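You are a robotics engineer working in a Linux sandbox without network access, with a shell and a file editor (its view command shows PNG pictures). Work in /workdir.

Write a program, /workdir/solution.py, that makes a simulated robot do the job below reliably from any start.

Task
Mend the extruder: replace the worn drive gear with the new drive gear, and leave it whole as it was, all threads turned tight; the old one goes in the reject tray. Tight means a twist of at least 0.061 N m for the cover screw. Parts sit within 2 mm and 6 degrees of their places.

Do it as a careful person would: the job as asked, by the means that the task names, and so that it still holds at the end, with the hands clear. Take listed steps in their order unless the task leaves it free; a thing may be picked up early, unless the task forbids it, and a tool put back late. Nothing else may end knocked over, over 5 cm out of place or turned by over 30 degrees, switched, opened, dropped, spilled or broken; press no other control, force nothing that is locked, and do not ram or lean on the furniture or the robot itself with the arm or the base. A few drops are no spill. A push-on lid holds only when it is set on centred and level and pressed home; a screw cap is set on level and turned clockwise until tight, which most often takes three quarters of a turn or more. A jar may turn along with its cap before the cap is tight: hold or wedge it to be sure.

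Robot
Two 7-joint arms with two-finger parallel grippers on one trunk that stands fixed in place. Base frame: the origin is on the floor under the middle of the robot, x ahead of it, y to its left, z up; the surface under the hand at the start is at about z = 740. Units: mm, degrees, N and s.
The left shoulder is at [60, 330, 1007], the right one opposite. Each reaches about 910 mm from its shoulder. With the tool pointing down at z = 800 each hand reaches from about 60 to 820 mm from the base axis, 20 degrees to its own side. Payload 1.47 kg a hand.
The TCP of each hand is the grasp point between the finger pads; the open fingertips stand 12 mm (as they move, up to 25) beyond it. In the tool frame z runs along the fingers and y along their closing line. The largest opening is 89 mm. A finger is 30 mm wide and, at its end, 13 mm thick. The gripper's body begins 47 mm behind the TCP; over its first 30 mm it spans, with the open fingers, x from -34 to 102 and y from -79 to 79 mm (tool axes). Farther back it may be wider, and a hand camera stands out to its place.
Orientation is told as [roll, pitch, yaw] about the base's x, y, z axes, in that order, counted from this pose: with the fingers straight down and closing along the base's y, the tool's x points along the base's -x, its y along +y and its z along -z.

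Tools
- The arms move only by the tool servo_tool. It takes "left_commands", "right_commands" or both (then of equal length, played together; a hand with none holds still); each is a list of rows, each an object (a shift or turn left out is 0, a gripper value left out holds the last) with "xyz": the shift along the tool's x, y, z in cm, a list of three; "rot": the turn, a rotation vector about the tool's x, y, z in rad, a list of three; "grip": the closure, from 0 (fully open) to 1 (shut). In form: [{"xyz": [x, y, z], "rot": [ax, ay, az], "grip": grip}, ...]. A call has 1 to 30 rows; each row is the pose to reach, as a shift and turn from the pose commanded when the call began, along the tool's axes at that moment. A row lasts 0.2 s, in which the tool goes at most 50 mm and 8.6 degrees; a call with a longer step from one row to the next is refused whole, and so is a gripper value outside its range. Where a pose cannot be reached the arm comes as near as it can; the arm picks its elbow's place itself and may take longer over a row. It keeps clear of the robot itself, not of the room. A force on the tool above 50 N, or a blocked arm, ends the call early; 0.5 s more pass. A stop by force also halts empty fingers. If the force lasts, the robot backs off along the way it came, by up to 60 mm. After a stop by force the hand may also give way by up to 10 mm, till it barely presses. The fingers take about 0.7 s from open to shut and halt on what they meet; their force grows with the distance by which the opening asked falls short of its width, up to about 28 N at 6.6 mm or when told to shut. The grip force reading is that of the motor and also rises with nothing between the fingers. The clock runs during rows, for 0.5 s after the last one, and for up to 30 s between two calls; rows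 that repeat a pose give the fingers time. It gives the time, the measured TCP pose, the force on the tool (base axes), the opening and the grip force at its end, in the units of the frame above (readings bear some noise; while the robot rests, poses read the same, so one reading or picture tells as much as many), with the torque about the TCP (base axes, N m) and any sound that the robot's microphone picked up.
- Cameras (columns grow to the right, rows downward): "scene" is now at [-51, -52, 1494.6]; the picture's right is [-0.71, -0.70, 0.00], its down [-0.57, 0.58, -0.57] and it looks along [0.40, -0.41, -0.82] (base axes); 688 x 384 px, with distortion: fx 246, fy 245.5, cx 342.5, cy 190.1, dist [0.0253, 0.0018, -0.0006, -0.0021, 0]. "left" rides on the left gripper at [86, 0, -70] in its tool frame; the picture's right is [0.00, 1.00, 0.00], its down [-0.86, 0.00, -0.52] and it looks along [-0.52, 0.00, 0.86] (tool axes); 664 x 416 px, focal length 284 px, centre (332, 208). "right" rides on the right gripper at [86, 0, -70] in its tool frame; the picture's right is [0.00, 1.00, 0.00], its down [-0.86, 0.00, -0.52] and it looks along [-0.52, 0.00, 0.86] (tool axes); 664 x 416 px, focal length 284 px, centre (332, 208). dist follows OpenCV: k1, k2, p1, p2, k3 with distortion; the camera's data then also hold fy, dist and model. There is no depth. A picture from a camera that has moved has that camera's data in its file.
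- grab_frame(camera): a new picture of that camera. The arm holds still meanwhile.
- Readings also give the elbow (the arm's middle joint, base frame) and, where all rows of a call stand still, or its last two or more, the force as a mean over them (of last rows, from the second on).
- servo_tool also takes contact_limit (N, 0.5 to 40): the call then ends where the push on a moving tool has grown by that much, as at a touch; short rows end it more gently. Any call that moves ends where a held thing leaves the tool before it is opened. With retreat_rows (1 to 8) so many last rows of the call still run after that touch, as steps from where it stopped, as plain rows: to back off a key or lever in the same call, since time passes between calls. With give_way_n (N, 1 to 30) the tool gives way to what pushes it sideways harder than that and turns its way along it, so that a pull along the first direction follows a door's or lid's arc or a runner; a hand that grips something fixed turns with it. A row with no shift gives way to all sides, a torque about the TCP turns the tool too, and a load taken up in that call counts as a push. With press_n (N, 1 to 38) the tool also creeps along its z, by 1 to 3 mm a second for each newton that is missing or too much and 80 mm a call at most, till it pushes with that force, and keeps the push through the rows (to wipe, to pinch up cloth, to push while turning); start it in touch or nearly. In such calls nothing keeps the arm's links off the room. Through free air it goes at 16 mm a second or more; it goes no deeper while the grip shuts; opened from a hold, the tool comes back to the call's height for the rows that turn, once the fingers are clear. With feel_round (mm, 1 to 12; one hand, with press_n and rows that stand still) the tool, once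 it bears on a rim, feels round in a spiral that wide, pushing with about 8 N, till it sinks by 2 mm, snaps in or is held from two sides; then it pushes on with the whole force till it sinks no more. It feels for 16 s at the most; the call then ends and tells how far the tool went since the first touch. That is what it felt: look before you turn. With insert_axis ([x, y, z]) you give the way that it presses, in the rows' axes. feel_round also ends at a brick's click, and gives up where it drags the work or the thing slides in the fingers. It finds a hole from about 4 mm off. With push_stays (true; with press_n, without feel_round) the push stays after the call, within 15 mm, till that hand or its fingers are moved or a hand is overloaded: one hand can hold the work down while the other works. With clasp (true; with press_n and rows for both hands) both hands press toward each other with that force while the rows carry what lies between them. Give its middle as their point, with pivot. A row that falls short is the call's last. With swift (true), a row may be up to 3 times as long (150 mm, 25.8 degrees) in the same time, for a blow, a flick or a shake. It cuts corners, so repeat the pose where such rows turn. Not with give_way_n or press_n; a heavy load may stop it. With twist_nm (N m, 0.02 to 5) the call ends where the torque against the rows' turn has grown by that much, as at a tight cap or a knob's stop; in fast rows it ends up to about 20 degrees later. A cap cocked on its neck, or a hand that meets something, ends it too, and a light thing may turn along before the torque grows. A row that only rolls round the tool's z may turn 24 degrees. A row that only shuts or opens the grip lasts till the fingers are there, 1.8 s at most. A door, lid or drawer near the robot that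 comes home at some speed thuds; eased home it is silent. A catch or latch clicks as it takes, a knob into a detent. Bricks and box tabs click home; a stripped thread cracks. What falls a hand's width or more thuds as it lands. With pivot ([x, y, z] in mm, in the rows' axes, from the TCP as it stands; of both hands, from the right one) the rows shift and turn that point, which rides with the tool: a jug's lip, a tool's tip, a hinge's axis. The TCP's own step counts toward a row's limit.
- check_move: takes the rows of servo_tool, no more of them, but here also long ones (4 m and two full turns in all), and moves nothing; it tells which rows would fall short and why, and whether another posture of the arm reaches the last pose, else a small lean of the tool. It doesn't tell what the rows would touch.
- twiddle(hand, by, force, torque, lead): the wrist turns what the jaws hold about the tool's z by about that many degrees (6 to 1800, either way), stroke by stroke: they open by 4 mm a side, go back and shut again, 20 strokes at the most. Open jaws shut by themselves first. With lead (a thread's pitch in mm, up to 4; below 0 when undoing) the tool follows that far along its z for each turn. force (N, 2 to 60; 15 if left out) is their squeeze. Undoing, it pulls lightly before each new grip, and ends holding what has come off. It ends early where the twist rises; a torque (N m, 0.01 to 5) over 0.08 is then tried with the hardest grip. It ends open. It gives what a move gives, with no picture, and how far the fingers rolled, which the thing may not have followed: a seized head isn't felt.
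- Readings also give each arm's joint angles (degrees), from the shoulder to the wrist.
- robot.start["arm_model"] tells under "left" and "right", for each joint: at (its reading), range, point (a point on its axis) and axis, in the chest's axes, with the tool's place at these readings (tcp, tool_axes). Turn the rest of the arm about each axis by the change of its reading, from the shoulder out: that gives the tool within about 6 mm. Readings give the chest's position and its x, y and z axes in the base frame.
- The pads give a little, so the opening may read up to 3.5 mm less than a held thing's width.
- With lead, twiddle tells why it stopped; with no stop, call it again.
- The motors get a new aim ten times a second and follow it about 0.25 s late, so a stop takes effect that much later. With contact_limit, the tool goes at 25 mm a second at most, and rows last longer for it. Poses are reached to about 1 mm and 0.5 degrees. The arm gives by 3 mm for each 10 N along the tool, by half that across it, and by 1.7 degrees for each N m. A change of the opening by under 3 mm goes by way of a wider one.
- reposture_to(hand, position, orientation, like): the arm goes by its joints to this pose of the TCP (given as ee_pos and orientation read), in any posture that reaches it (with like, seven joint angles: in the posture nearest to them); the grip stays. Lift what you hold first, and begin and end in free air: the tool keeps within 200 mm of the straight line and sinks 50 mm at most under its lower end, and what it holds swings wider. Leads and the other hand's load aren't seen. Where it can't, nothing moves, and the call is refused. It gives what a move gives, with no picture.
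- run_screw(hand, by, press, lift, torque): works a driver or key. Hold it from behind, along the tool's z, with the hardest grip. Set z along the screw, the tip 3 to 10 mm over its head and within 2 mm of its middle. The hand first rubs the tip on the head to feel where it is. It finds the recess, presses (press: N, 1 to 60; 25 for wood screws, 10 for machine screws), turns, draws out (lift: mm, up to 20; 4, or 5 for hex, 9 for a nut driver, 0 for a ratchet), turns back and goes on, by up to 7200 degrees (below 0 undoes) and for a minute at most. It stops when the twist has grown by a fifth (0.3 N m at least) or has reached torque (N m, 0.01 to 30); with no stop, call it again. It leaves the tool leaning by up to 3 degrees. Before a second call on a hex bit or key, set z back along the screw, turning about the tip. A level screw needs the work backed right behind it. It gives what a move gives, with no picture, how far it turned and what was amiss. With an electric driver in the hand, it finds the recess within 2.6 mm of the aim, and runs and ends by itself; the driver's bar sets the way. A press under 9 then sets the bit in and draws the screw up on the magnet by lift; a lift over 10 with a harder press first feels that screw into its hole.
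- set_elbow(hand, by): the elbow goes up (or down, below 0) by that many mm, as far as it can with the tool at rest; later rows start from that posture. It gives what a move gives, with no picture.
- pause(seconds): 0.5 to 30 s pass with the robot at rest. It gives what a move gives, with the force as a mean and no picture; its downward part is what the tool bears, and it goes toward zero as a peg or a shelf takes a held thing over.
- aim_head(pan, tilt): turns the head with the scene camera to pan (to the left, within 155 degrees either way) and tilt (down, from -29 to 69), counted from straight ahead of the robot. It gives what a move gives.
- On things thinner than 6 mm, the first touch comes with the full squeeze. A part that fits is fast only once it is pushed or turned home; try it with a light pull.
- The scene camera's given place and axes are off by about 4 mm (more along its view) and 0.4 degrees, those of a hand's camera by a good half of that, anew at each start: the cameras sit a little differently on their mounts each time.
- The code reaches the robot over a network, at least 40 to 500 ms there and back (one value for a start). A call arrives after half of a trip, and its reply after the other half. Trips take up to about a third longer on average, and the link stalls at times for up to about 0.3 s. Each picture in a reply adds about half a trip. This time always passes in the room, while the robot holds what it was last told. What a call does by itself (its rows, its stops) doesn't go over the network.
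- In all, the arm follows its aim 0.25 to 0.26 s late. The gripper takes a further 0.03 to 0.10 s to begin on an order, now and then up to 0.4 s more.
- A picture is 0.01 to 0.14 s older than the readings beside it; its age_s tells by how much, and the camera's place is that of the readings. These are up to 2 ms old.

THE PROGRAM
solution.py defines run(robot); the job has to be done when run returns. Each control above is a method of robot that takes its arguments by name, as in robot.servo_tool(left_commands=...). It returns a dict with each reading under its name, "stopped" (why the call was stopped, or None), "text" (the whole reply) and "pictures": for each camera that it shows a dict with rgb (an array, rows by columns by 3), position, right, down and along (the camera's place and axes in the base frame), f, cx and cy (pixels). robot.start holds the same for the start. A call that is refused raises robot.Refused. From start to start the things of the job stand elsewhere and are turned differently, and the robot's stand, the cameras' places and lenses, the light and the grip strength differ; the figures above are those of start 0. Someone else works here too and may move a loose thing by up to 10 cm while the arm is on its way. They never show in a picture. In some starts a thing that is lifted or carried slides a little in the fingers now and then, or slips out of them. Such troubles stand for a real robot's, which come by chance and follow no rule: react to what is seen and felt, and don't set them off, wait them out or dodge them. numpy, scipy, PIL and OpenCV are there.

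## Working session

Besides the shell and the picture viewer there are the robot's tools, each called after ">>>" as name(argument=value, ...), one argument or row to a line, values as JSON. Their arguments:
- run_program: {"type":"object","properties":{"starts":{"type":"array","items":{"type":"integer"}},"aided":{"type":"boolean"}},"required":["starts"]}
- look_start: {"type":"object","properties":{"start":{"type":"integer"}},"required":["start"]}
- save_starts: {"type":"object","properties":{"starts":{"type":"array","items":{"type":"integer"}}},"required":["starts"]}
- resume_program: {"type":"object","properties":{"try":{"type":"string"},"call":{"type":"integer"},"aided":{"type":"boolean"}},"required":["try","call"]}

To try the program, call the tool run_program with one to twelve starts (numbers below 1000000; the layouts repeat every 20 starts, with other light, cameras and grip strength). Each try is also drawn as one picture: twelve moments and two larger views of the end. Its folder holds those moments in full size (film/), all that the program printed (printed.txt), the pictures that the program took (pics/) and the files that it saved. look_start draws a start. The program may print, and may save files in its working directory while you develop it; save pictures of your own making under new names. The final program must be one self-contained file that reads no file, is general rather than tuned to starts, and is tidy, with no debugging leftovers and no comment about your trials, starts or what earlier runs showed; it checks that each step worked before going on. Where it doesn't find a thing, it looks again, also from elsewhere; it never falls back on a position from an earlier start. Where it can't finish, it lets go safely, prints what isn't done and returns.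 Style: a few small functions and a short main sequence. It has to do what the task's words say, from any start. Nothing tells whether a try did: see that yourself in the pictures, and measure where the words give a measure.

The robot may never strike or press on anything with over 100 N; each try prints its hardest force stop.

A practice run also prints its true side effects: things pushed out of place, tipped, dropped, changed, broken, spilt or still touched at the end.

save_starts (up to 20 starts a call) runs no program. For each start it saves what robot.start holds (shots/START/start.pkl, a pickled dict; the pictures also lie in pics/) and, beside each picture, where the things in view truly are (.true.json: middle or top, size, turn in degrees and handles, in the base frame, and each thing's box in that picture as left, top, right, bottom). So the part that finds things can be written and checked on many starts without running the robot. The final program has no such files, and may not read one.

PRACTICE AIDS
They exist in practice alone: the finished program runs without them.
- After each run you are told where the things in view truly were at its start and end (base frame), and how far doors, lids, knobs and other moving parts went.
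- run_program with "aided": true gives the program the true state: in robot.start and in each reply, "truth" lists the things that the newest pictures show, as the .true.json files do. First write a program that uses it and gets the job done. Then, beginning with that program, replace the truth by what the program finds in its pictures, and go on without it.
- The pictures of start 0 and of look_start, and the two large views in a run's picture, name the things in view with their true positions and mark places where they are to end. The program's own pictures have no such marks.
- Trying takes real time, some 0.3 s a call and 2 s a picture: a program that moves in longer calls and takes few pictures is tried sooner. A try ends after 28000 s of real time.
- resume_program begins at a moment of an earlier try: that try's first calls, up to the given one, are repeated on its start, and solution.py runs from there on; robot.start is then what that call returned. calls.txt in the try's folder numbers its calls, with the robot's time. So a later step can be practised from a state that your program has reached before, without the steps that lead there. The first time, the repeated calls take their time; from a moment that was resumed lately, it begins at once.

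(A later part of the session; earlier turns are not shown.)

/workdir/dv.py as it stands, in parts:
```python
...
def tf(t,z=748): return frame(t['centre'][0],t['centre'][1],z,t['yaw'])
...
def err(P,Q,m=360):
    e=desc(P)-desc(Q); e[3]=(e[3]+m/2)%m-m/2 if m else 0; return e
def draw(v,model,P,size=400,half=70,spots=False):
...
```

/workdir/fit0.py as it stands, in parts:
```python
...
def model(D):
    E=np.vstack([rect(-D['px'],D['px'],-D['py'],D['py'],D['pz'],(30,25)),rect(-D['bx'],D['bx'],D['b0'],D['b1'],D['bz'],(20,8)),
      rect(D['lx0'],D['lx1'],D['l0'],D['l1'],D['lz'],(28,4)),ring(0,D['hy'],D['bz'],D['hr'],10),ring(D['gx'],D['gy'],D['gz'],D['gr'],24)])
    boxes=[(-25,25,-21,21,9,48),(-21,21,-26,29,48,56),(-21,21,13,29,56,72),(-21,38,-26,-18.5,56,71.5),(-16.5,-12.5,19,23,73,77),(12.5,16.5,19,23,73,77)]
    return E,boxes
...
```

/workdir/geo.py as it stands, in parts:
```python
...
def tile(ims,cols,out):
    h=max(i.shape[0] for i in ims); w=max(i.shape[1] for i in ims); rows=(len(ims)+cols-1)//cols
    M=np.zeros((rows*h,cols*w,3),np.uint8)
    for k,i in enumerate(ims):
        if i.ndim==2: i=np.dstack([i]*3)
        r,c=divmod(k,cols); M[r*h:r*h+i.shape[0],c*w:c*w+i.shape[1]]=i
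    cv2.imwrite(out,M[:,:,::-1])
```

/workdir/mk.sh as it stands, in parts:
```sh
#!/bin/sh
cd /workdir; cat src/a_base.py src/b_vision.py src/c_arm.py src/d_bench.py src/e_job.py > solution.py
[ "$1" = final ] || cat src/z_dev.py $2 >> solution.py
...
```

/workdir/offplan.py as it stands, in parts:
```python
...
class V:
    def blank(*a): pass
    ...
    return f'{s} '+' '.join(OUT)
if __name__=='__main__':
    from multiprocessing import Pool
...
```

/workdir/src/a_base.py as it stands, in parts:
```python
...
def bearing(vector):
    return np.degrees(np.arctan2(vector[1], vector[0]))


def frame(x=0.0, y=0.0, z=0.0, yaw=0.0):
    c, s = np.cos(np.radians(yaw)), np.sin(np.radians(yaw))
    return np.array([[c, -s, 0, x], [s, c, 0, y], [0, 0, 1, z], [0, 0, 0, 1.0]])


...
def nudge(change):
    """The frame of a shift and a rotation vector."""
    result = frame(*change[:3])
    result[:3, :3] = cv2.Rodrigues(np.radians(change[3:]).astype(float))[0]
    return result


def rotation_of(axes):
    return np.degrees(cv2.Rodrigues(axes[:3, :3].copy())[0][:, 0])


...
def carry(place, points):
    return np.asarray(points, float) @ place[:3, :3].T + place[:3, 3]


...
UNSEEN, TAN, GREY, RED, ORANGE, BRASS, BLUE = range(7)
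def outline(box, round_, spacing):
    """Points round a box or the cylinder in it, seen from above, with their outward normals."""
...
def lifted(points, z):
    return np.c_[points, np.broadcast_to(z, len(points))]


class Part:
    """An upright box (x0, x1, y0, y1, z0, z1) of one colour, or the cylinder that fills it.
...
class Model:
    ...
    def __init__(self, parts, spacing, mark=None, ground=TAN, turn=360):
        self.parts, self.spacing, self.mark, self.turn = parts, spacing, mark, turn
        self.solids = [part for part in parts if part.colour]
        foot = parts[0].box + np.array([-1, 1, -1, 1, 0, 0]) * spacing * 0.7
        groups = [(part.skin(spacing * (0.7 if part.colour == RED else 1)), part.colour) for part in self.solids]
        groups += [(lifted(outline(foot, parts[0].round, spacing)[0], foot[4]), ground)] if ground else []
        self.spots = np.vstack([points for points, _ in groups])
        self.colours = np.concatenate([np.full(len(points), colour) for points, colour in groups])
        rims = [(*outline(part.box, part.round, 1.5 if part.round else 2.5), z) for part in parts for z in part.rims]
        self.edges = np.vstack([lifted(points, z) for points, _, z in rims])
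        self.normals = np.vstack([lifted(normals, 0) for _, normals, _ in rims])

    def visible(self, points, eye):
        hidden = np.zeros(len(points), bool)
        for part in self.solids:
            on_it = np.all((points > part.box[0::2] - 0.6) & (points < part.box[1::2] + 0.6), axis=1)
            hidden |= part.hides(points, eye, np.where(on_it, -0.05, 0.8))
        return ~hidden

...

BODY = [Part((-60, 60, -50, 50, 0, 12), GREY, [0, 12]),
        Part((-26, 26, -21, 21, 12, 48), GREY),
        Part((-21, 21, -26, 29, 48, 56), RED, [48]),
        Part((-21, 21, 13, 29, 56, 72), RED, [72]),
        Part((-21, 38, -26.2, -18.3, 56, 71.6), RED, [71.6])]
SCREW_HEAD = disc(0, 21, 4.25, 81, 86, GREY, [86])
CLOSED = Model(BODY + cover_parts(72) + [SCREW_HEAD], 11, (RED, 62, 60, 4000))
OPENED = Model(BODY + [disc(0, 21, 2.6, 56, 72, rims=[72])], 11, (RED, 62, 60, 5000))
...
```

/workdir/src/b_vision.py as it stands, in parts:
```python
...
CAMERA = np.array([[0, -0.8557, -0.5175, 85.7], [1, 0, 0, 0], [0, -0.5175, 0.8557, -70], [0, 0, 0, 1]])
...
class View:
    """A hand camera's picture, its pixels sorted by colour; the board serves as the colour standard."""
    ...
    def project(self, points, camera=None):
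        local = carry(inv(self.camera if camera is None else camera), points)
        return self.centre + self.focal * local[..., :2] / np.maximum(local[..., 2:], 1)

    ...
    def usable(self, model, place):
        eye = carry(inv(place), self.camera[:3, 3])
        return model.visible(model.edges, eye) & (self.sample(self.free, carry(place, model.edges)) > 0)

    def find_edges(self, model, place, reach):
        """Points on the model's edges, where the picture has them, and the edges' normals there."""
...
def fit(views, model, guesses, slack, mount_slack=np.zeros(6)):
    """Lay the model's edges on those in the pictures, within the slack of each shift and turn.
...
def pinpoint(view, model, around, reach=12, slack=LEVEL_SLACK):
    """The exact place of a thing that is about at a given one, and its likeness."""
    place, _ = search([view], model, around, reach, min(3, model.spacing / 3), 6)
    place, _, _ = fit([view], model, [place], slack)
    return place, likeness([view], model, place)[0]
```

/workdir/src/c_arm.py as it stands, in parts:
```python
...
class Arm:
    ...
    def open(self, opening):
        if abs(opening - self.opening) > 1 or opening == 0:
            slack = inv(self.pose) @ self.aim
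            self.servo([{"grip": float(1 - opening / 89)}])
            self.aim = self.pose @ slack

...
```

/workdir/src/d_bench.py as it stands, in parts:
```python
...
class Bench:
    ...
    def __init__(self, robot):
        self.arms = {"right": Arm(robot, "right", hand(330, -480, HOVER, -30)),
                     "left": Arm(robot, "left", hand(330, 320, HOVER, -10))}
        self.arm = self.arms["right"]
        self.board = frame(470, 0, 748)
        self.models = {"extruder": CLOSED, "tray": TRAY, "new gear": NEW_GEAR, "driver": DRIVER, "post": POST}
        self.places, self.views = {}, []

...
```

```bash
cd /workdir && cat > gba.py <<'E'
exec(open('dv.py').read())
from scipy.optimize import least_squares
import re
def load(fn,mount=None):
    d=pickle.load(open(fn,'rb')); p=dict(d['pic']); p['rgb']=cv2.imdecode(p['rgb'],1)
    d['view']=View(p,d['mount'] if mount is None else mount,d['opening'],d['board']); return d
def calsets(pat):
    out=[]
    for r in sorted(glob.glob(pat)):
        fs=sorted(glob.glob(r+'/*_calibrate.pkl'))
        for k in range(0,len(fs)-3,4):
            ds=[load(f,np.eye(4)) for f in fs[k:k+4]]
            opened=int(fs[k].split('/')[-1][:3])>50
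            out.append((fs[k],opened,ds))
    return out
def labels(model):
    lab=[]
    for i,part in enumerate(model.parts):
        for z in part.rims:
            pts,nor=outline(part.box,part.round,1.5 if part.round else 2.5)
            for p,n in zip(pts,nor):
                lab.append(f"c{(part.box[0]+part.box[1])/2:.0f},{(part.box[2]+part.box[3])/2:.0f} r{(part.box[1]-part.box[0])/2:.1f} z{z}" if part.round else f"{'x' if n[0] else 'y'}{'+' if n.sum()>0 else '-'} {p[0] if n[0] else p[1]:.1f} z{z} {'R' if part.colour==RED else 'G'}{i}")
    return np.array(lab)
if __name__=='__main__':
    sets=calsets(sys.argv[1])
    import copy
    M={0:copy.deepcopy(CLOSED),1:copy.deepcopy(OPENED)}; L={k:labels(m) for k,m in M.items()}
    names=sorted(set(L[0])|set(L[1])); idx={k:np.array([names.index(a) for a in L[k]]) for k in L}
    E0={k:M[k].edges.copy() for k in M}
    state=[]
    for fn,op,ds in sets:
        views=[d['view'] for d in ds]; m=M[op]; T=tf(ds[0]['truth']['extruder']); gs=[]
        for v in views:
            P,_=pinpoint(v,m,T); gs.append(fit([v],m,[P],(3,3,3,0,0,3))[0])
        P,mo,sup=fit(views,m,gs,(3,3,3,1,1,3),(3,3,3,.3,.3,.3))
        state.append([frame(P[0,3],P[1,3],748,bearing(P[:,0])),mo,P])
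    g=np.zeros((len(names),4))
    def geom(g,op):
        G=g[idx[op]]; return E0[op]+M[op].normals*G[:,:1]+G[:,1:]*[[1,1,1]]
    isround=np.array([n[0]=='c' for n in names])
    for it in range(4):
        obs=[]
        for (fn,op,ds),(P,mo,P0) in zip(sets,state):
            m=M[op]; vis=[]
            o=[]
            for d in ds:
                v=d['view']; v.camera=v.given@mo; Q=P0 if it==0 else P
                m.edges=E0[op]; us=v.usable(m,Q); m.edges=geom(g,op)
                v.usable=lambda *a,us=us:us
                pts,pix,ac=v.find_edges(m,Q,2.0); del v.usable
                ii=np.array([np.argmin(norm(m.edges-p,axis=1)) for p in pts])
                o.append((ii,pix,ac))
            obs.append(o)
        def res_set(k,P,mo,g):
            fn,op,ds=sets[k]; E=geom(g,op)
            return np.concatenate([((d['view'].project(carry(P,E[ii]),d['view'].given@mo)-pix)*ac).sum(1) for d,(ii,pix,ac) in zip(ds,obs[k])])
        ng=g.size; gs=np.tile([2,1,1,2.],(len(names),1)); gs[~isround,1:3]=1e-3; gs=gs.ravel()
        for tol in ((3,1,.4,.3) if it==0 else (.4,.3)):
            n=ng+9*len(sets); H=np.zeros((n,n)); b=np.zeros(n); allr=[]
            for k,(P,mo,P0) in enumerate(state):
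                r=res_set(k,P,mo,g); J=[]; allr.append(r)
                for j in range(ng):
                    gg=g.copy().ravel(); gg[j]+=.01; J.append((res_set(k,P,mo,gg.reshape(-1,4))-r)/.01 if gs[j]>.01 else r*0)
                for j in (0,1,5): e=np.zeros(6); e[j]=.01; J.append((res_set(k,P@nudge(e),mo,g)-r)/.01)
                for j in range(6): e=np.zeros(6); e[j]=.01; J.append((res_set(k,P,mo@nudge(e),g)-r)/.01)
                J=np.array(J); W=J/(1+(r/tol)**2); ii=np.r_[np.arange(ng),ng+9*k+np.arange(9)]
                H[np.ix_(ii,ii)]+=W@J.T; b[ii]+=W@r
                s=np.array([3,3,3,.25,.25,.25]); jj=ng+9*k+3+np.arange(6); H[jj,jj]+=1/s**2; b[jj]+=np.r_[mo[:3,3],rotation_of(mo)]/s**2
            jj=np.arange(ng); H[jj,jj]+=1/gs**2; b[jj]+=g.ravel()/gs**2
            dx=-np.linalg.solve(H,b); g=g+dx[:ng].reshape(-1,4)
            for k in range(len(sets)):
                e=dx[ng+9*k:ng+9*k+9]; state[k][0]=state[k][0]@nudge(np.array([e[0],e[1],0,0,0,e[2]])); state[k][1]=state[k][1]@nudge(e[3:])
        print(it,np.median(np.abs(np.concatenate(allr))),np.mean(np.abs(np.concatenate(allr))<.5))
    lab=np.concatenate([np.concatenate([idx[sets[k][1]][o[0]] for o in obs[k]]) for k in range(len(sets))]); R=np.concatenate(allr)
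    sd=np.sqrt(np.diag(np.linalg.inv(H)))[:ng].reshape(-1,4)
    for i,nm in enumerate(names):
        if (lab==i).sum(): print(f"{nm:26s} n={(lab==i).sum():5d} out={g[i,0]:5.2f} dz={g[i,3]:5.2f}", g[i,1:3] if isround[i] else '', f"med={np.median(np.abs(R[lab==i])):.2f} in={np.mean(np.abs(R[lab==i])<.5):.2f}")
    for (fn,op,ds),(P,mo,P0) in zip(sets,state): print(fn[5:20],err(P,tf(ds[0]['truth']['extruder']))[[0,1,3]],np.r_[mo[:3,3],rotation_of(mo)])
    pickle.dump({fn:s[:2] for (fn,_,_),s in zip(sets,state)},open('gba.pkl','wb'))
E
time OMP_NUM_THREADS=1 python gba.py 'runs/025_start*'
```

```text
0 0.3332770231714255 0.6665875314562462
1 0.3097489253333203 0.6827775933216336
2 0.30018521385158836 0.6896519017357489
3 0.29442672088350574 0.6940072065238005
c-14,21 r2.4 z81           n=  440 out=-0.20 dz=-0.36 [0.24 0.03] med=0.50 in=0.50
c0,21 r2.6 z72             n=  160 out=-0.10 dz=-0.35 [0.07 0.01] med=0.29 in=0.75
c0,21 r4.2 z86             n=  747 out=-0.28 dz=-1.02 [0.01 0.1 ] med=0.29 in=0.72
c14,21 r2.4 z81            n=  440 out=-0.18 dz=-0.59 [-0.19  0.1 ] med=0.48 in=0.53
x+ 21.0 z48 R2             n=  187 out=-0.50 dz= 1.76  med=0.57 in=0.47
x+ 21.0 z72 G5             n=  298 out=-0.05 dz=-0.82  med=0.36 in=0.60
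x+ 21.0 z72 R3             n=  200 out=-0.11 dz=-0.46  med=0.35 in=0.60
x+ 21.0 z81 G5             n=  969 out=-0.12 dz=-0.92  med=0.26 in=0.77
x+ 38.0 z71.6 R4           n=  240 out=-0.30 dz=-0.91  med=0.27 in=0.76
x+ 60.0 z0 G0              n=  205 out=-1.25 dz=-0.65  med=0.20 in=0.88
x+ 60.0 z12 G0             n= 2241 out=-0.54 dz=-0.98  med=0.27 in=0.69
x- -21.0 z48 R2            n=  292 out=-0.01 dz= 4.38  med=0.27 in=0.69
x- -21.0 z71.6 R4          n=  124 out=-0.33 dz=-0.16  med=0.30 in=0.73
x- -21.0 z72 G5            n=  345 out= 0.05 dz=-0.57  med=0.39 in=0.60
x- -21.0 z72 R3            n=  217 out=-0.05 dz= 0.02  med=0.39 in=0.53
x- -21.0 z81 G5            n=  977 out=-0.08 dz=-0.45  med=0.28 in=0.69
x- -60.0 z0 G0             n=  287 out=-1.28 dz= 3.59  med=0.13 in=0.99
x- -60.0 z12 G0            n= 2350 out=-0.64 dz=-0.33  med=0.28 in=0.75
y+ -18.3 z71.6 R4          n=  638 out=-0.02 dz=-0.91  med=0.27 in=0.77
y+ 29.0 z48 R2             n=  170 out=-0.39 dz= 0.24  med=0.49 in=0.52
y+ 29.0 z72 G5             n=  170 out=-0.33 dz=-0.24  med=0.29 in=0.65
y+ 29.0 z72 R3             n=  442 out=-0.16 dz=-0.15  med=0.34 in=0.72
y+ 29.0 z81 G5             n=  714 out=-0.09 dz=-1.01  med=0.27 in=0.72
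y+ 50.0 z0 G0              n=  490 out=-1.24 dz=-4.64  med=0.47 in=0.53
y+ 50.0 z12 G0             n= 2480 out=-0.68 dz=-0.90  med=0.41 in=0.61
y- -26.0 z48 R2            n=  170 out=-0.01 dz= 3.20  med=0.26 in=0.62
y- -26.0 z72 G5            n=  204 out=-0.13 dz=-0.44  med=0.31 in=0.63
y- -26.0 z81 G5            n=  723 out=-0.21 dz=-0.81  med=0.24 in=0.79
y- -26.2 z71.6 R4          n=  875 out=-0.52 dz=-0.46  med=0.26 in=0.75
y- -50.0 z0 G0             n=  538 out=-0.70 dz=-1.31  med=0.47 in=0.52
y- -50.0 z12 G0            n= 2489 out=-0.43 dz= 0.16  med=0.23 in=0.75
y- 13.0 z72 R3             n=  270 out=-0.01 dz=-0.44  med=0.18 in=0.89
025_start0/010_ [-0.16  0.96  0.4 ] [-0.37 -0.93  5.9  -0.04 -0.28 -0.04]
025_start0/070_ [ 0.12 -0.04  0.05] [ 0.49  1.9   1.5   0.18  0.05 -0.18]
025_start1/008_ [ 0.82 -0.1   0.05] [ 0.18 -3.06  2.51  0.23  0.36  0.12]
025_start1/046_ [1.31 0.18 0.53] [-1.15  0.82  2.14  0.16 -0.1   0.04]
025_start2/009_ [ 0.5  -1.19 -0.06] [-1.51  1.83  4.99 -0.05  0.13 -0.15]
025_start2/070_ [ 0.13 -1.02  0.7 ] [-5.66  3.71 -0.34  0.1  -0.21 -0.33]
025_start3/010_ [-0.01 -0.7  -0.51] [ 2.99  1.23 -3.31  0.2   0.27  0.25]
025_start3/027_ [-0.15 -0.66 -0.16] [ 0.11  1.61 -1.86  0.13  0.04 -0.21]
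025_start4/009_ [-0.69 -0.79  0.05] [-2.42  1.1   3.58  0.07  0.1   0.15]
025_start4/045_ [-0.73 -0.25  0.41] [-0.59 -1.71  2.01  0.13  0.14 -0.24]
025_start5/008_ [-0.47 -0.2  -0.34] [-0.77 -2.27 -3.26 -0.12  0.19 -0.06]
025_start7/009_ [ 0.38 -0.59  0.68] [-1.81 -1.52  3.83 -0.    0.04 -0.27]
025_start7/097_ [ 0.51 -0.85  0.2 ] [0.34 2.4  0.13 0.07 0.16 0.03]
025_start8/009_ [ 0.62 -0.36 -0.15] [ 0.7   0.   -2.53 -0.17  0.23  0.31]
025_start8/067_ [ 1.2  -0.08  0.1 ] [ 0.42 -1.28 -0.35  0.02  0.35  0.15]
real	0m35.291s
user	0m34.357s
sys	0m0.640s
```

```bash
cd /workdir && for s in 0 1 4 7 8; do echo "--- $s"; sed -n '/===== mount/,$p' runs/025_start$s/log.txt | grep -v "^.*swing" | sed 's/rolled None //; s/stopped in row//; s/; the commanded.*//' | tail -19 | cut -c1-190; done
```

```text
--- 0
380s #141 track extruder -> 0.97 [ 323.1 -148.3  746.6  -36.2   -0.5   -0.1] T[323.0, -148.0, 786.0]-36.0/0 (0.1)
382s #142 line_up new gear -> [ 325.3 -145.5  837.8  233.9   31.4] (35.6)
384s #143    > servo_tool {'contact_limit': 3} left [325.0, -145.8, 850.5] F [-0.1, 0.2, -0.2] w 15.30 heard None el 232  6 (left hand): touch
384s #143 feel -> 13.56 [ 325.3 -145.5  836.8  233.9   31.4] [ 325.2 -145.1  850.3  233.7   31.3] (3.6)
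386s #144    > servo_tool {'press_n': 6} left [325.2, -145.9, 850.3] F [-1.2, 3.4, 5.4] w 15.30 heard None el 232 
388s #145    > servo_tool {'press_n': 10, 'feel_round': 3} left [324.9, -145.8, 839.0] F [0.5, 0.3, -0.5] w 15.30 heard snap el 225  6 (left hand): it sank and bears again, or is held from t
388s #145 seat_load -> 1.06 (11.5)
393s #149 ===== press_gear_home
402s #153 track extruder -> 1.19 [ 323.1 -148.3  746.6  -36.5   -0.5   -0.1] T[323.0, -148.0, 786.0]-36.0/0 (2.1)
406s #157 track extruder -> 3.78 [ 320.9 -151.2  746.6  -36.3   -0.5   -0.1] T[323.0, -148.0, 786.0]-36.0/0 (1.4)
414s #163 track extruder -> 3.33 [ 323.  -148.6  746.6  -36.2   -0.5   -0.1] T[323.0, -148.0, 786.0]-36.0/0 (1.4)
419s #167 track extruder -> 0.70 [ 322.9 -148.2  746.6  -36.5   -0.5   -0.1] T[323.0, -148.0, 786.0]-36.0/0 (1.3)
422s #168    > servo_tool {'contact_limit': 3} left [324.3, -147.5, 848.2] F [-1.3, 0.1, 0.9] w 0.10 heard None el 137  14 (left hand): touch
422s #168 feel -> 4.98 [ 323.9 -147.1  843.1   53.8   29.5] [ 324.4 -147.   848.1   53.5   29.5] (3.6)
424s #169    > servo_tool {'press_n': 12} left [324.3, -147.5, 848.1] F [-1.0, 3.1, 10.9] w 0.10 heard None el 135 
426s #171    > servo_tool {'contact_limit': 2.5} left [324.0, -147.4, 848.2] F [-0.4, 0.6, 1.0] w 0.10 heard None el 136  3 (left hand): touch
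426s #171 feel -> 4.98 [ 323.9 -147.1  843.1   53.8   29.5] [ 324.1 -146.9  848.1   54.1   29.5] (2.1)
426s #171 SNAG the new gear is not home
429s #173 END real 534.76
--- 1
393s #130 track extruder -> 2.18 [ 450.   127.4  746.8 -103.8   -0.3   -0.3] T[449.0, 126.0, 786.0]-104.0/0 (0.1)
398s #134 look_past new gear -> ( [  0.3   2.1  35.5 -90.   31.7]) (1.9)
398s #134 track extruder -> 1.43 [ 449.4  126.1  746.8 -103.8   -0.3   -0.3] T[449.0, 126.0, 786.0]-104.0/0 (0.1)
404s #138 line_up new gear -> [452.5 127.  838.2 166.2  32. ] (25.3)
406s #139    > servo_tool {'contact_limit': 3} right [451.2, 127.7, 851.3] F [0.2, 0.2, 0.4] w 15.60 heard None el -167  7 (right hand): touch
406s #139 feel -> 14.01 [452.5 127.  837.2 166.2  32. ] [451.9 127.6 851.2 166.1  32.1] (3.7)
408s #140    > servo_tool {'press_n': 6} right [452.0, 128.0, 851.2] F [-1.2, 0.8, 4.0] w 15.60 heard None el -164 
412s #141    > servo_tool {'press_n': 10, 'feel_round': 3} right [451.6, 124.8, 838.1] F [1.6, 0.8, 1.1] w 15.60 heard snap el -166  6 (right hand): it sank and bears again, or is held from 
412s #141 seat_load -> -0.19 (17.0)
418s #145 ===== press_gear_home
425s #149 track extruder -> 2.67 [ 449.7  125.   746.8 -104.1   -0.3   -0.3] T[449.0, 126.0, 786.0]-104.0/0 (1.4)
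430s #153 track extruder -> 0.43 [ 449.4  125.   746.8 -103.9   -0.3   -0.3] T[449.0, 126.0, 786.0]-104.0/0 (1.3)
434s #154    > servo_tool {'contact_limit': 3} right [449.8, 126.3, 848.1] F [0.0, -0.1, 0.1] w 0.00 heard None el -221  14 (right hand): touch
434s #154 feel -> 4.78 [450.5 126.2 843.3  75.9  29.7] [450.4 126.1 848.1  75.9  29.8] (3.5)
435s #155    > servo_tool {'press_n': 12} right [450.0, 126.5, 848.0] F [-4.6, -4.6, 12.0] w 0.00 heard None el -221 
438s #157    > servo_tool {'contact_limit': 2.5} right [450.0, 126.4, 848.1] F [0.2, 0.9, 1.2] w 0.00 heard None el -221  3 (right hand): touch
438s #157 feel -> 4.78 [450.5 126.2 843.3  75.9  29.7] [450.6 126.2 848.1  76.   29.7] (2.3)
438s #157 SNAG the new gear is not home
441s #159 END real 515.70
--- 4
398s #126 track extruder -> 1.47 [ 462.   118.2  746.8 -133.2   -0.2    0.1] T[462.0, 118.0, 786.0]-134.0/0 (0.1)
403s #130 look_past new gear -> ( [  0.6   3.5  35.  -90.   30.1]) (2.0)
403s #130 track extruder -> 0.62 [ 461.6  117.9  746.8 -133.1   -0.2    0.1] T[462.0, 118.0, 786.0]-134.0/0 (0.1)
408s #134 line_up new gear -> [464.2 115.1 837.8 136.8  30.3] (27.4)
410s #135    > servo_tool {'contact_limit': 3} left [465.0, 114.1, 850.6] F [0.8, -0.4, 0.4] w 15.80 heard None el 107  6 (left hand): touch
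410s #135 feel -> 13.56 [464.2 115.1 836.8 136.8  30.3] [464.5 113.8 850.4 136.9  30.1] (3.0)
412s #136    > servo_tool {'press_n': 6} left [465.0, 114.1, 850.6] F [0.5, -0.1, 3.8] w 15.80 heard None el 105 
417s #137    > servo_tool {'press_n': 10, 'feel_round': 3} left [464.4, 116.0, 837.8] F [0.1, 0.1, 1.4] w 15.80 heard snap el 99  6 (left hand): it sank and bears again, or is held from two 
417s #137 seat_load -> -0.24 (18.9)
423s #141 ===== press_gear_home
433s #145 track extruder -> 0.86 [ 461.5  117.9  746.8 -133.5   -0.2    0.1] T[462.0, 118.0, 786.0]-134.0/0 (1.3)
437s #149 track extruder -> 0.38 [ 461.5  118.2  746.8 -133.4   -0.2    0.1] T[462.0, 118.0, 786.0]-134.0/0 (1.4)
441s #150    > servo_tool {'contact_limit': 3} left [461.9, 118.1, 847.9] F [-0.3, -0.4, 1.6] w 0.00 heard None el 305  14 (left hand): touch
441s #150 feel -> 4.38 [461.  117.  843.3 226.5  29.9] [461.6 117.9 847.7 226.4  30. ] (4.0)
443s #151    > servo_tool {'press_n': 12} left [461.9, 118.1, 847.8] F [-3.4, 2.5, 13.6] w 0.00 heard None el 303 
445s #153    > servo_tool {'contact_limit': 2.5} left [461.0, 118.3, 848.0] F [1.2, -0.8, 0.6] w 0.00 heard None el 300  2 (left hand): touch
445s #153 feel -> 4.48 [461.  117.  843.3 226.5  29.9] [460.7 118.1 847.8 226.5  30. ] (1.7)
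445s #153 SNAG the new gear is not home
448s #155 END real 548.07
--- 7
388s #127 track extruder -> 0.94 [327.8  82.  746.  -93.9  -0.1   0.2] T[327.0, 82.0, 786.0]-94.0/0 (0.1)
395s #133 look_past new gear -> ( [  0.1 -10.1  32.9  90.   38.6]) (1.8)
395s #133 track extruder -> 1.06 [327.2  81.4 746.  -94.2  -0.1   0.2] T[327.0, 82.0, 786.0]-94.0/0 (0.1)
397s #134 line_up new gear -> [317.9  82.3 835.   -3.9  38.5] (32.3)
399s #135    > servo_tool {'contact_limit': 3} left [317.6, 82.6, 847.8] F [-0.7, -0.2, 0.9] w 15.80 heard None el 373  6 (left hand): touch
399s #135 feel -> 13.58 [317.9  82.3 834.   -3.9  38.5] [317.4  82.  847.5  -4.1  38.5] (3.4)
400s #136    > servo_tool {'press_n': 6} left [318.0, 82.1, 847.4] F [-1.7, 3.1, 5.1] w 15.80 heard None el 368 
403s #137    > servo_tool {'press_n': 10, 'feel_round': 3} left [317.1, 82.4, 835.9] F [0.5, 0.0, -0.7] w 15.80 heard snap el 358  6 (left hand): it sank and bears again, or is held from two
403s #137 seat_load -> 0.68 (13.0)
408s #141 ===== press_gear_home
413s #145 track extruder -> 1.16 [327.7  81.2 746.  -94.3  -0.1   0.2] T[327.0, 82.0, 786.0]-94.0/0 (1.3)
417s #149 track extruder -> 0.64 [327.3  81.2 746.  -94.1  -0.1   0.2] T[327.0, 82.0, 786.0]-94.0/0 (1.4)
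420s #150    > servo_tool {'contact_limit': 3} left [329.4, 81.5, 848.0] F [0.5, 0.2, 1.1] w 0.10 heard None el 364  13 (left hand): touch
420s #150 feel -> 5.08 [328.7  80.8 842.5  -4.3  29.9] [329.2  80.9 847.6  -4.   30.1] (3.3)
422s #151    > servo_tool {'press_n': 12} left [329.4, 81.3, 847.9] F [-2.1, 4.4, 10.9] w 0.10 heard None el 364 
424s #153    > servo_tool {'contact_limit': 2.5} left [329.2, 81.5, 848.0] F [0.1, -0.2, 0.3] w 0.10 heard None el 365  2 (left hand): touch
424s #153 feel -> 5.08 [328.7  80.8 842.5  -4.3  29.9] [329.   80.9 847.6  -4.5  29.6] (1.5)
424s #153 SNAG the new gear is not home
427s #155 END real 516.82
--- 8
407s #120 track extruder -> 2.06 [ 602.3   95.1  745.6 -111.    -0.5   -0.1] T[601.0, 94.0, 786.0]-111.0/0 (0.1)
412s #124 look_past new gear -> ( [  0.1 -10.4  32.4  90.   45.6]) (2.6)
412s #124 track extruder -> 1.99 [ 601.9   93.9  745.6 -111.8   -0.5   -0.2] T[601.0, 94.0, 786.0]-111.0/0 (0.1)
414s #125 line_up new gear -> [593.3  98.6 834.1 -21.   45.1] (21.5)
416s #126    > servo_tool {'contact_limit': 3} left [593.6, 99.5, 846.4] F [0.0, 0.1, -0.4] w 16.10 heard None el 366  7 (left hand): touch
416s #126 feel -> 13.12 [593.3  98.6 833.1 -21.   45.1] [593.6  99.1 846.2 -21.4  45.2] (3.7)
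418s #127    > servo_tool {'press_n': 6} left [593.8, 99.3, 846.3] F [-0.2, 0.1, 5.5] w 16.10 heard None el 368 
423s #128    > servo_tool {'press_n': 10, 'feel_round': 3} left [592.4, 97.8, 833.8] F [0.7, 0.8, 0.5] w 16.10 heard snap el 373  6 (left hand): it sank and bears again, or is held from two 
423s #128 seat_load -> -0.48 (18.1)
429s #132 ===== press_gear_home
437s #136 track extruder -> 1.53 [ 601.6   93.7  745.6 -111.1   -0.5   -0.1] T[601.0, 94.0, 786.0]-111.0/0 (1.4)
442s #140 track extruder -> 0.33 [ 601.5   94.   745.6 -111.    -0.5   -0.1] T[601.0, 94.0, 786.0]-111.0/0 (1.4)
446s #141    > servo_tool {'contact_limit': 3} left [603.3, 93.4, 848.0] F [-0.6, -0.6, 0.8] w 0.10 heard None el 280  13 (left hand): touch
446s #141 feel -> 5.66 [602.2  92.9 842.1 248.9  30.1] [603.4  93.1 847.8 249.   30. ] (3.5)
448s #142    > servo_tool {'press_n': 12} left [603.7, 93.4, 847.8] F [-5.8, 1.6, 11.7] w 0.10 heard None el 281 
451s #144    > servo_tool {'contact_limit': 2.5} left [602.2, 93.5, 848.0] F [-0.2, -0.8, 1.7] w 0.10 heard None el 280  3 (left hand): touch
451s #144 feel -> 5.66 [602.2  92.9 842.1 248.9  30.1] [602.3  93.2 847.8 248.7  30.2] (2.5)
451s #144 SNAG the new gear is not home
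454s #146 END real 513.26
```

```bash
cd /workdir && cat > v1.py <<'E'
exec(open('gba.py').read().split("if __name__")[0])
G=pickle.load(open('gba.pkl','rb')); ims=[]
for fn,op,ds in calsets('runs/025_start7'):
    P,mo=G[fn]
    for d in ds:
        v=d['view']; v.camera=v.given@mo
        ims.append(draw(v,OPENED if op else CLOSED,P,size=480,half=55))
cv2.imwrite('/tmp/a.png',np.vstack([np.hstack(ims[:4]),np.hstack(ims[4:])])[...,::-1])
E
python v1.py
```

```text
(no output)
```

View /tmp/a.png

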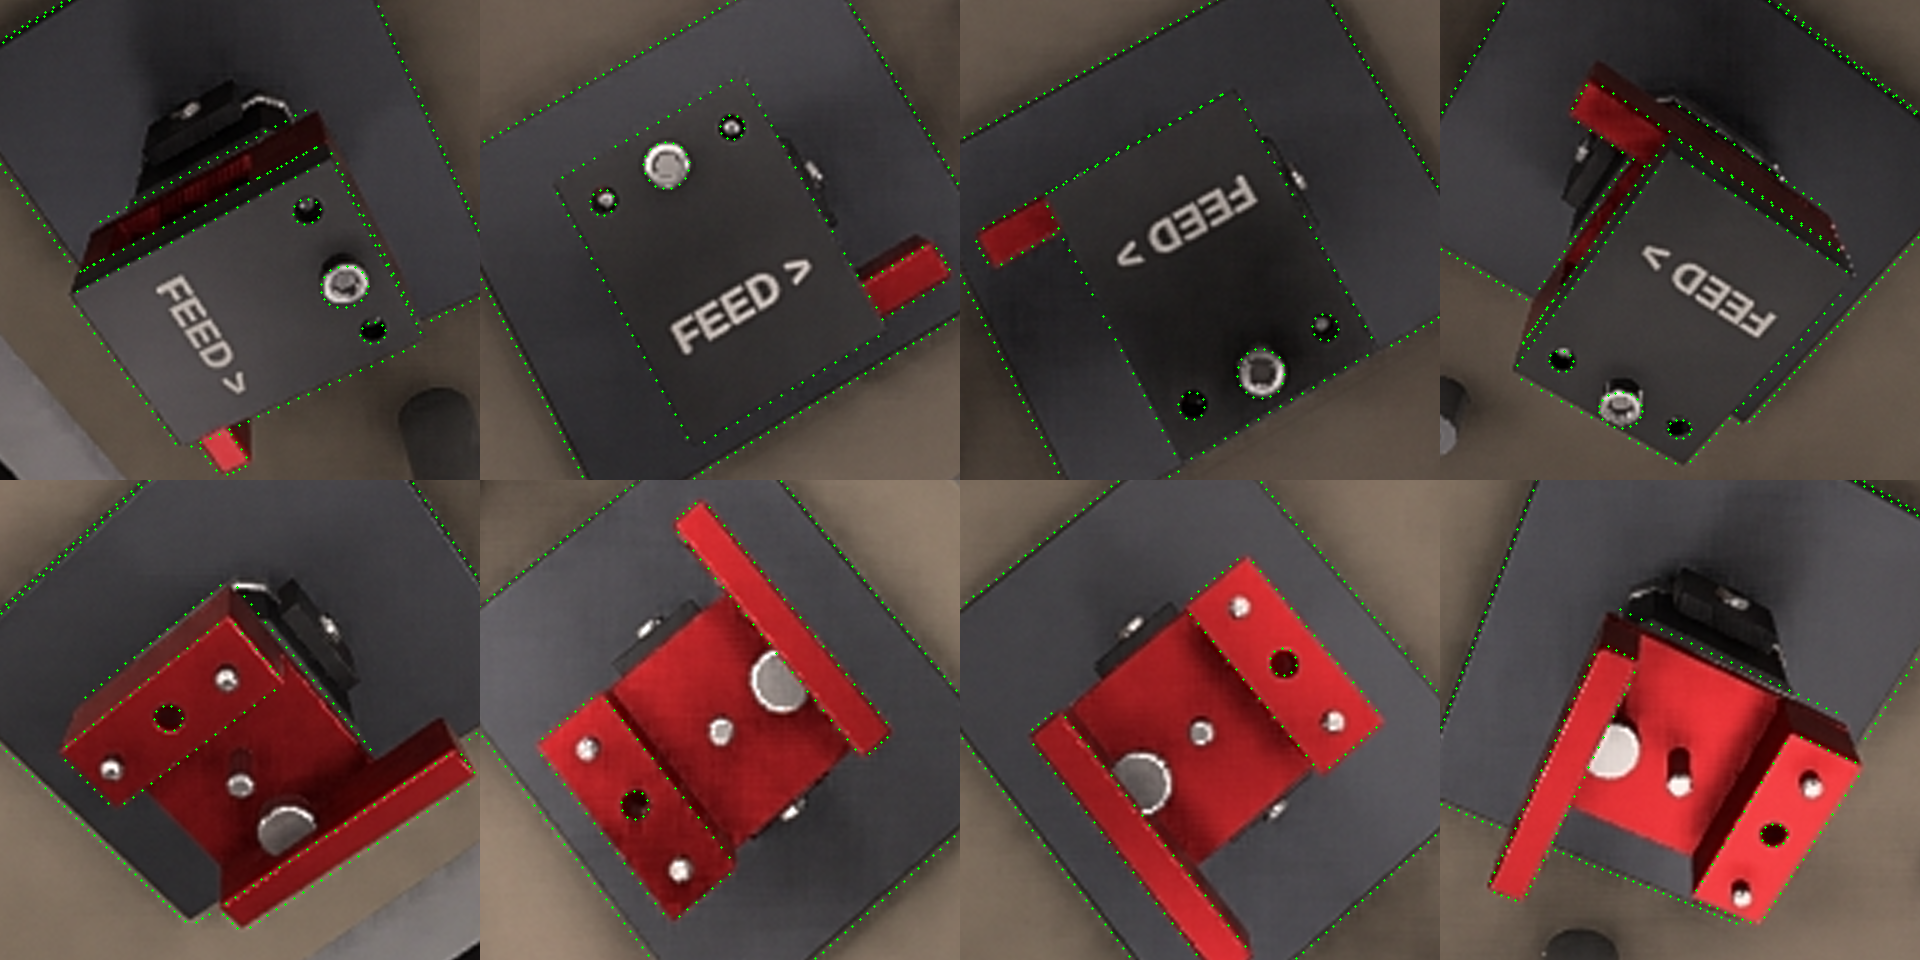

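```bash
cd /workdir && python - <<'E'
import re
s=open('src/a_base.py').read()
s=s.replace('''        self.edges = np.vstack([lifted(points, z) for points, _, z in rims])
''','''        self.edges = np.vstack([lifted(points - 0.15 * normals, z - 0.65) for points, normals, z in rims])
''')
s=s.replace('Part((-60, 60, -50, 50, 0, 12), GREY, [0, 12])','Part((-59.6, 59.6, -49.6, 49.5, 0, 12), GREY, [12])')
s=s.replace('Part((-26, 26, -21, 21, 12, 48), GREY)','Part((-26, 26, -21, 21, 12, 52), GREY)')
s=s.replace('Part((-21, 21, -26, 29, 48, 56), RED, [48])','Part((-21, 21, -26, 29, 52, 56), RED)')
s=s.replace('Part((-21, 38, -26.2, -18.3, 56, 71.6), RED, [71.6])','Part((-21, 38, -26, -18.2, 56, 71.6), RED, [71.6])')
open('src/a_base.py','w').write(s)
E
cat > t5.py <<'E'
exec(open('gba.py').read().split("if __name__")[0])
TILT=float(sys.argv[2]) if len(sys.argv)>2 else 1
zs=[];tl=[];sc=[];ee=[]
for fn,op,ds in calsets(sys.argv[1]):
    views=[d['view'] for d in ds]; m=OPENED if op else CLOSED; T=tf(ds[0]['truth']['extruder']); gs=[]
    for v in views:
        P,_=pinpoint(v,m,T); gs.append(fit([v],m,[P],(3,3,3,0,0,3))[0])
    P,mo,sup=fit(views,m,gs,(3,3,3,TILT,TILT,3),(3,3,3,.3,.3,.3))
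    zs.append(P[2,3]); tl.append([np.degrees(P[2,1]),np.degrees(-P[2,0])]); ee.append(err(P,T)[[0,1,3]])
    run=fn.rsplit('/',1)[0]; n0=int(fn.split('/')[-1][:3]); prev=None; out=[]
    for f in sorted(glob.glob(run+'/*.pkl')):
        n=int(f.split('/')[-1][:3])
        if n<n0 or 'calib' in f: continue
        d=load(f,mo)
        if d['side']!=ds[0]['side']: continue
        st=d['stack']
        if not('line_up' in st or ('close_in' in st and not({'mount_new_gear','refit_cover'}&set(st)))): continue
        m=CLOSED if {'undo_screw','lift_cover','tighten_screw'}&set(st) else OPENED
        v=d['view']
        if 'line_up' in st and 'mount_new_gear' in st: v.blank(v.given@inv(CAMERA),[np.array([-8,24,-8,8,18,48.])])
        Q,s=pinpoint(v,m,frame(*(d['places']['extruder']-P)[:2,3])@P@frame(yaw=bearing(d['places']['extruder'][:,0])-bearing(P[:,0])))
        top=carry(Q,[0,0,70]); t=d['truth']['extruder']
        key=(tuple(t['centre']),t['yaw'],[a for a in st if a in('undo_screw','lift_cover','tighten_screw','scrap_worn_gear','mount_new_gear','press_gear_home','refit_cover')][0])
        if prev and prev[0]==key: sc.append(norm(top-prev[1])); out.append(f"{sc[-1]:.1f}")
        prev=(key,top)
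    print(fn[5:19],ds[0]['side'][0],f"z {P[2,3]:.2f} sup {sup:.2f}",np.array(tl[-1]),ee[-1],' '.join(out))
print('z',np.mean(zs),np.std(zs),'tilt',np.mean(tl,0),np.std(tl,0),'err',np.mean(ee,0),np.std(ee,0),'step',np.mean(sc),np.max(sc))
E
OMP_NUM_THREADS=1 python t5.py 'runs/025_start*' 1 & OMP_NUM_THREADS=1 python t5.py 'runs/025_start*' 0.05 | tail -1; wait
```

```text
z 748.0 0.0 tilt [0. 0.] [0. 0.] err [-0.8  -1.    0.25] [2.32 2.37 0.94] step 2.214725502646114 5.586827852322369
025_start0/010 r z 748.00 sup 0.00 [ 0. -0.] [0. 0. 0.] 3.5 3.2
025_start0/070 l z 748.00 sup 0.00 [ 0. -0.] [0. 0. 0.] 0.4 1.7 1.9 1.0 4.1 5.0 1.0
025_start1/008 r z 748.00 sup 0.00 [ 0. -0.] [-3. -3.  0.] 2.8 0.8 4.9 0.7
025_start1/046 l z 748.00 sup 0.00 [ 0. -0.] [ 0. -3.  0.] 0.3
025_start2/009 r z 748.00 sup 0.00 [ 0. -0.] [ 3. -3.  0.] 2.7 2.7
025_start2/070 l z 748.00 sup 0.00 [ 0. -0.] [-3. -6.  0.] 4.4 3.1 2.8 2.1 2.2
025_start3/010 r z 748.00 sup 0.00 [ 0. -0.] [-6.  3.  0.] 2.9
025_start3/027 l z 748.00 sup 0.00 [ 0. -0.] [0. 0. 0.] 0.3 2.4
025_start4/009 r z 748.00 sup 0.00 [ 0. -0.] [0. 0. 0.] 3.7 0.3
025_start4/045 l z 748.00 sup 0.00 [ 0. -0.] [-3.  0.  0.] 0.0 2.5 0.6
025_start5/008 r z 748.00 sup 0.00 [ 0. -0.] [-3. -3.  0.] 0.3 0.9 0.6 3.5 1.7 1.4 1.5 5.6 5.3 1.6
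025_start7/009 r z 748.00 sup 0.00 [ 0. -0.] [ 0. -3.  0.] 2.6 2.1 3.0
025_start7/097 l z 748.00 sup 0.00 [ 0. -0.] [3. 0. 0.] 5.2 0.8
025_start8/009 l z 748.00 sup 0.00 [ 0. -0.] [0.   3.   3.75] 0.3 2.7 1.1 1.8
025_start8/067 r z 748.00 sup 0.00 [ 0. -0.] [0. 0. 0.] 2.9
z 748.0 0.0 tilt [0. 0.] [0. 0.] err [-0.8  -1.    0.25] [2.32 2.37 0.94] step 2.214725502646114 5.586827852322369
```

```bash
cd /workdir && python - <<'E'
s=open('src/a_base.py').read()
s=s.replace('''        self.edges = np.vstack([lifted(points - 0.15 * normals, z - 0.65) for points, normals, z in rims])
        self.normals = np.vstack([lifted(normals, 0) for _, normals, _ in rims])
''','''        self.rims = np.vstack([lifted(points, z) for points, _, z in rims])
        self.normals = np.vstack([lifted(normals, 0) for _, normals, _ in rims])
        self.edges = self.rims - 0.15 * self.normals - [0, 0, 0.65]  # bevelled edges show a little inside and below
''')
open('src/a_base.py','w').write(s)
s=open('src/b_vision.py').read()
s=s.replace("model.visible(model.edges, eye)","model.visible(model.rims, eye)")
open('src/b_vision.py','w').write(s)
E
OMP_NUM_THREADS=1 python t5.py 'runs/025_start*' 1 & OMP_NUM_THREADS=1 python t5.py 'runs/025_start*' 0.05 | tail -1; wait
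```

```text
z 747.9492694904663 0.3430526456466542 tilt [-0.03  0.  ] [0.04 0.04] err [ 0.2  -0.38  0.13] [0.58 0.54 0.34] step 0.442617259337323 1.3287998306002489
025_start0/010 r z 748.42 sup 0.85 [-0.08  0.07] [-0.29  0.9   0.47] 0.5 0.3
025_start0/070 l z 748.18 sup 0.88 [-0.44  0.02] [-0.16 -0.32 -0.01] 0.2 0.4 0.1 0.3 4.1 3.8 0.3
025_start1/008 r z 748.07 sup 0.72 [-0.12  0.1 ] [0.71 0.01 0.05] 0.2 3.3 0.4 0.3
025_start1/046 l z 748.09 sup 0.82 [-0.25 -0.3 ] [ 0.98 -0.04  0.53] 0.0
025_start2/009 r z 747.92 sup 0.74 [-0.22  0.25] [ 0.23 -1.18  0.03] 0.2 0.3
025_start2/070 l z 747.50 sup 0.87 [-0.05  0.21] [ 0.01 -0.97  0.71] 0.2 1.2 0.7 0.9 0.4
025_start3/010 r z 748.38 sup 0.83 [ 0.11 -0.32] [-0.02 -1.08 -0.59] 0.8
025_start3/027 l z 748.06 sup 0.84 [ 0.12 -0.05] [-0.07 -0.73 -0.22] 0.8 0.4
025_start4/009 r z 747.51 sup 0.81 [-0.23  0.02] [-0.82 -0.65 -0.02] 0.2 0.2
025_start4/045 l z 748.11 sup 0.82 [-0.12  0.1 ] [-0.62 -0.06  0.44] 0.3 0.2 0.5
025_start5/008 r z 747.84 sup 0.82 [-0.39 -0.01] [-0.81 -0.25 -0.34] 0.1 0.2 0.4 1.1 1.1 0.9 1.0 0.9 0.9 0.9
025_start7/009 r z 747.66 sup 0.77 [ 0.03 -0.01] [ 0.5  -0.6   0.55] 0.2 0.1 0.5
025_start7/097 l z 747.63 sup 0.83 [0.06 0.13] [ 0.58 -0.84  0.21] 0.7 0.5
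025_start8/009 l z 747.72 sup 0.85 [-0.22  0.02] [ 0.43 -0.19 -0.11] 1.0 0.2 0.3 0.5
025_start8/067 r z 747.79 sup 0.91 [-0.42 -0.22] [ 0.83 -0.1   0.14] 0.1
z 747.9258412915298 0.28164683785948036 tilt [-0.15 -0.  ] [0.18 0.16] err [ 0.1  -0.41  0.12] [0.56 0.52 0.35] step 0.6797668447534955 4.066109952539398
```

```bash
cd /workdir && grep -h "track\|spot" runs/025_start*/log.txt | awk '{ for(i=1;i<=NF;i++) if ($i=="->" && $(i+1)+0>12) print }' | cut -c1-160; cat > v2.py <<'E'
exec(open('gba.py').read().split("if __name__")[0])
ims=[]
def crop(v,c,half=22,size=320):
    u=v.project(np.array(c,float)); d=carry(inv(v.camera),np.array(c,float))[2]; s=size/2/(half*284/d)
    return cv2.warpAffine(v.image.astype(np.uint8),np.array([[s,0,size/2-s*u[0]],[0,s,size/2-s*u[1]]]),(size,size),flags=cv2.INTER_CUBIC)
for f,n,h in [('025_start2/119_track','new drive gear',22),('025_start3/119_track','new drive gear',22),('025_start3/125_look_past','new drive gear',30),('025_start2/090_track','worn drive gear',22),('025_start3/092_track','worn drive gear',22),('025_start2/111_scrap_worn_gear','worn drive gear',50),
   ('025_start2/159_track','new drive gear',25),('025_start2/141_look_past','new drive gear',30),('025_start3/104_look_past','worn drive gear',30),('025_start3/083_track','extruder cover',45),('025_start2/065_track','extruder cover',45),('025_start3/111_scrap_worn_gear','worn drive gear',50)]:
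    d=load(f'runs/{f}.pkl'); ims.append(crop(d['view'],d['truth'][n]['centre'],h)); print(d['truth'][n])
cv2.imwrite('/tmp/a.png',np.vstack([np.hstack(ims[:6]),np.hstack(ims[6:])])[...,::-1])
E
python v2.py | cut -c1-250 | sed -n '1p;4p;10p;11p'
```

```text
315s #78 track extruder -> 14.08 [444.4  24.3 746.5 -63.6  -0.5   0.3] T[438.0, 27.0, 786.0]-64.0/0 (0.1)
{'name': 'new drive gear', 'centre': [253.0, 117.0, 755.0], 'size': [16.0, 16.0, 15.0], 'yaw': 148.0, 'tilt': 0, 'foot_top_z': [748.0, 763.0]}
{'name': 'worn drive gear', 'centre': [438.0, 27.0, 812.0], 'size': [16.0, 16.0, 15.0], 'yaw': -64.0, 'tilt': 0, 'foot_top_z': [804.0, 819.0]}
{'name': 'extruder cover', 'centre': [367.0, 61.0, 755.0], 'size': [42.0, 55.0, 9.0], 'yaw': -107.0, 'tilt': 7, 'foot_top_z': [748.0, 762.0]}
{'name': 'extruder cover', 'centre': [297.0, -30.0, 752.0], 'size': [42.0, 55.0, 9.0], 'yaw': -64.0, 'tilt': 0, 'foot_top_z': [748.0, 757.0]}
```

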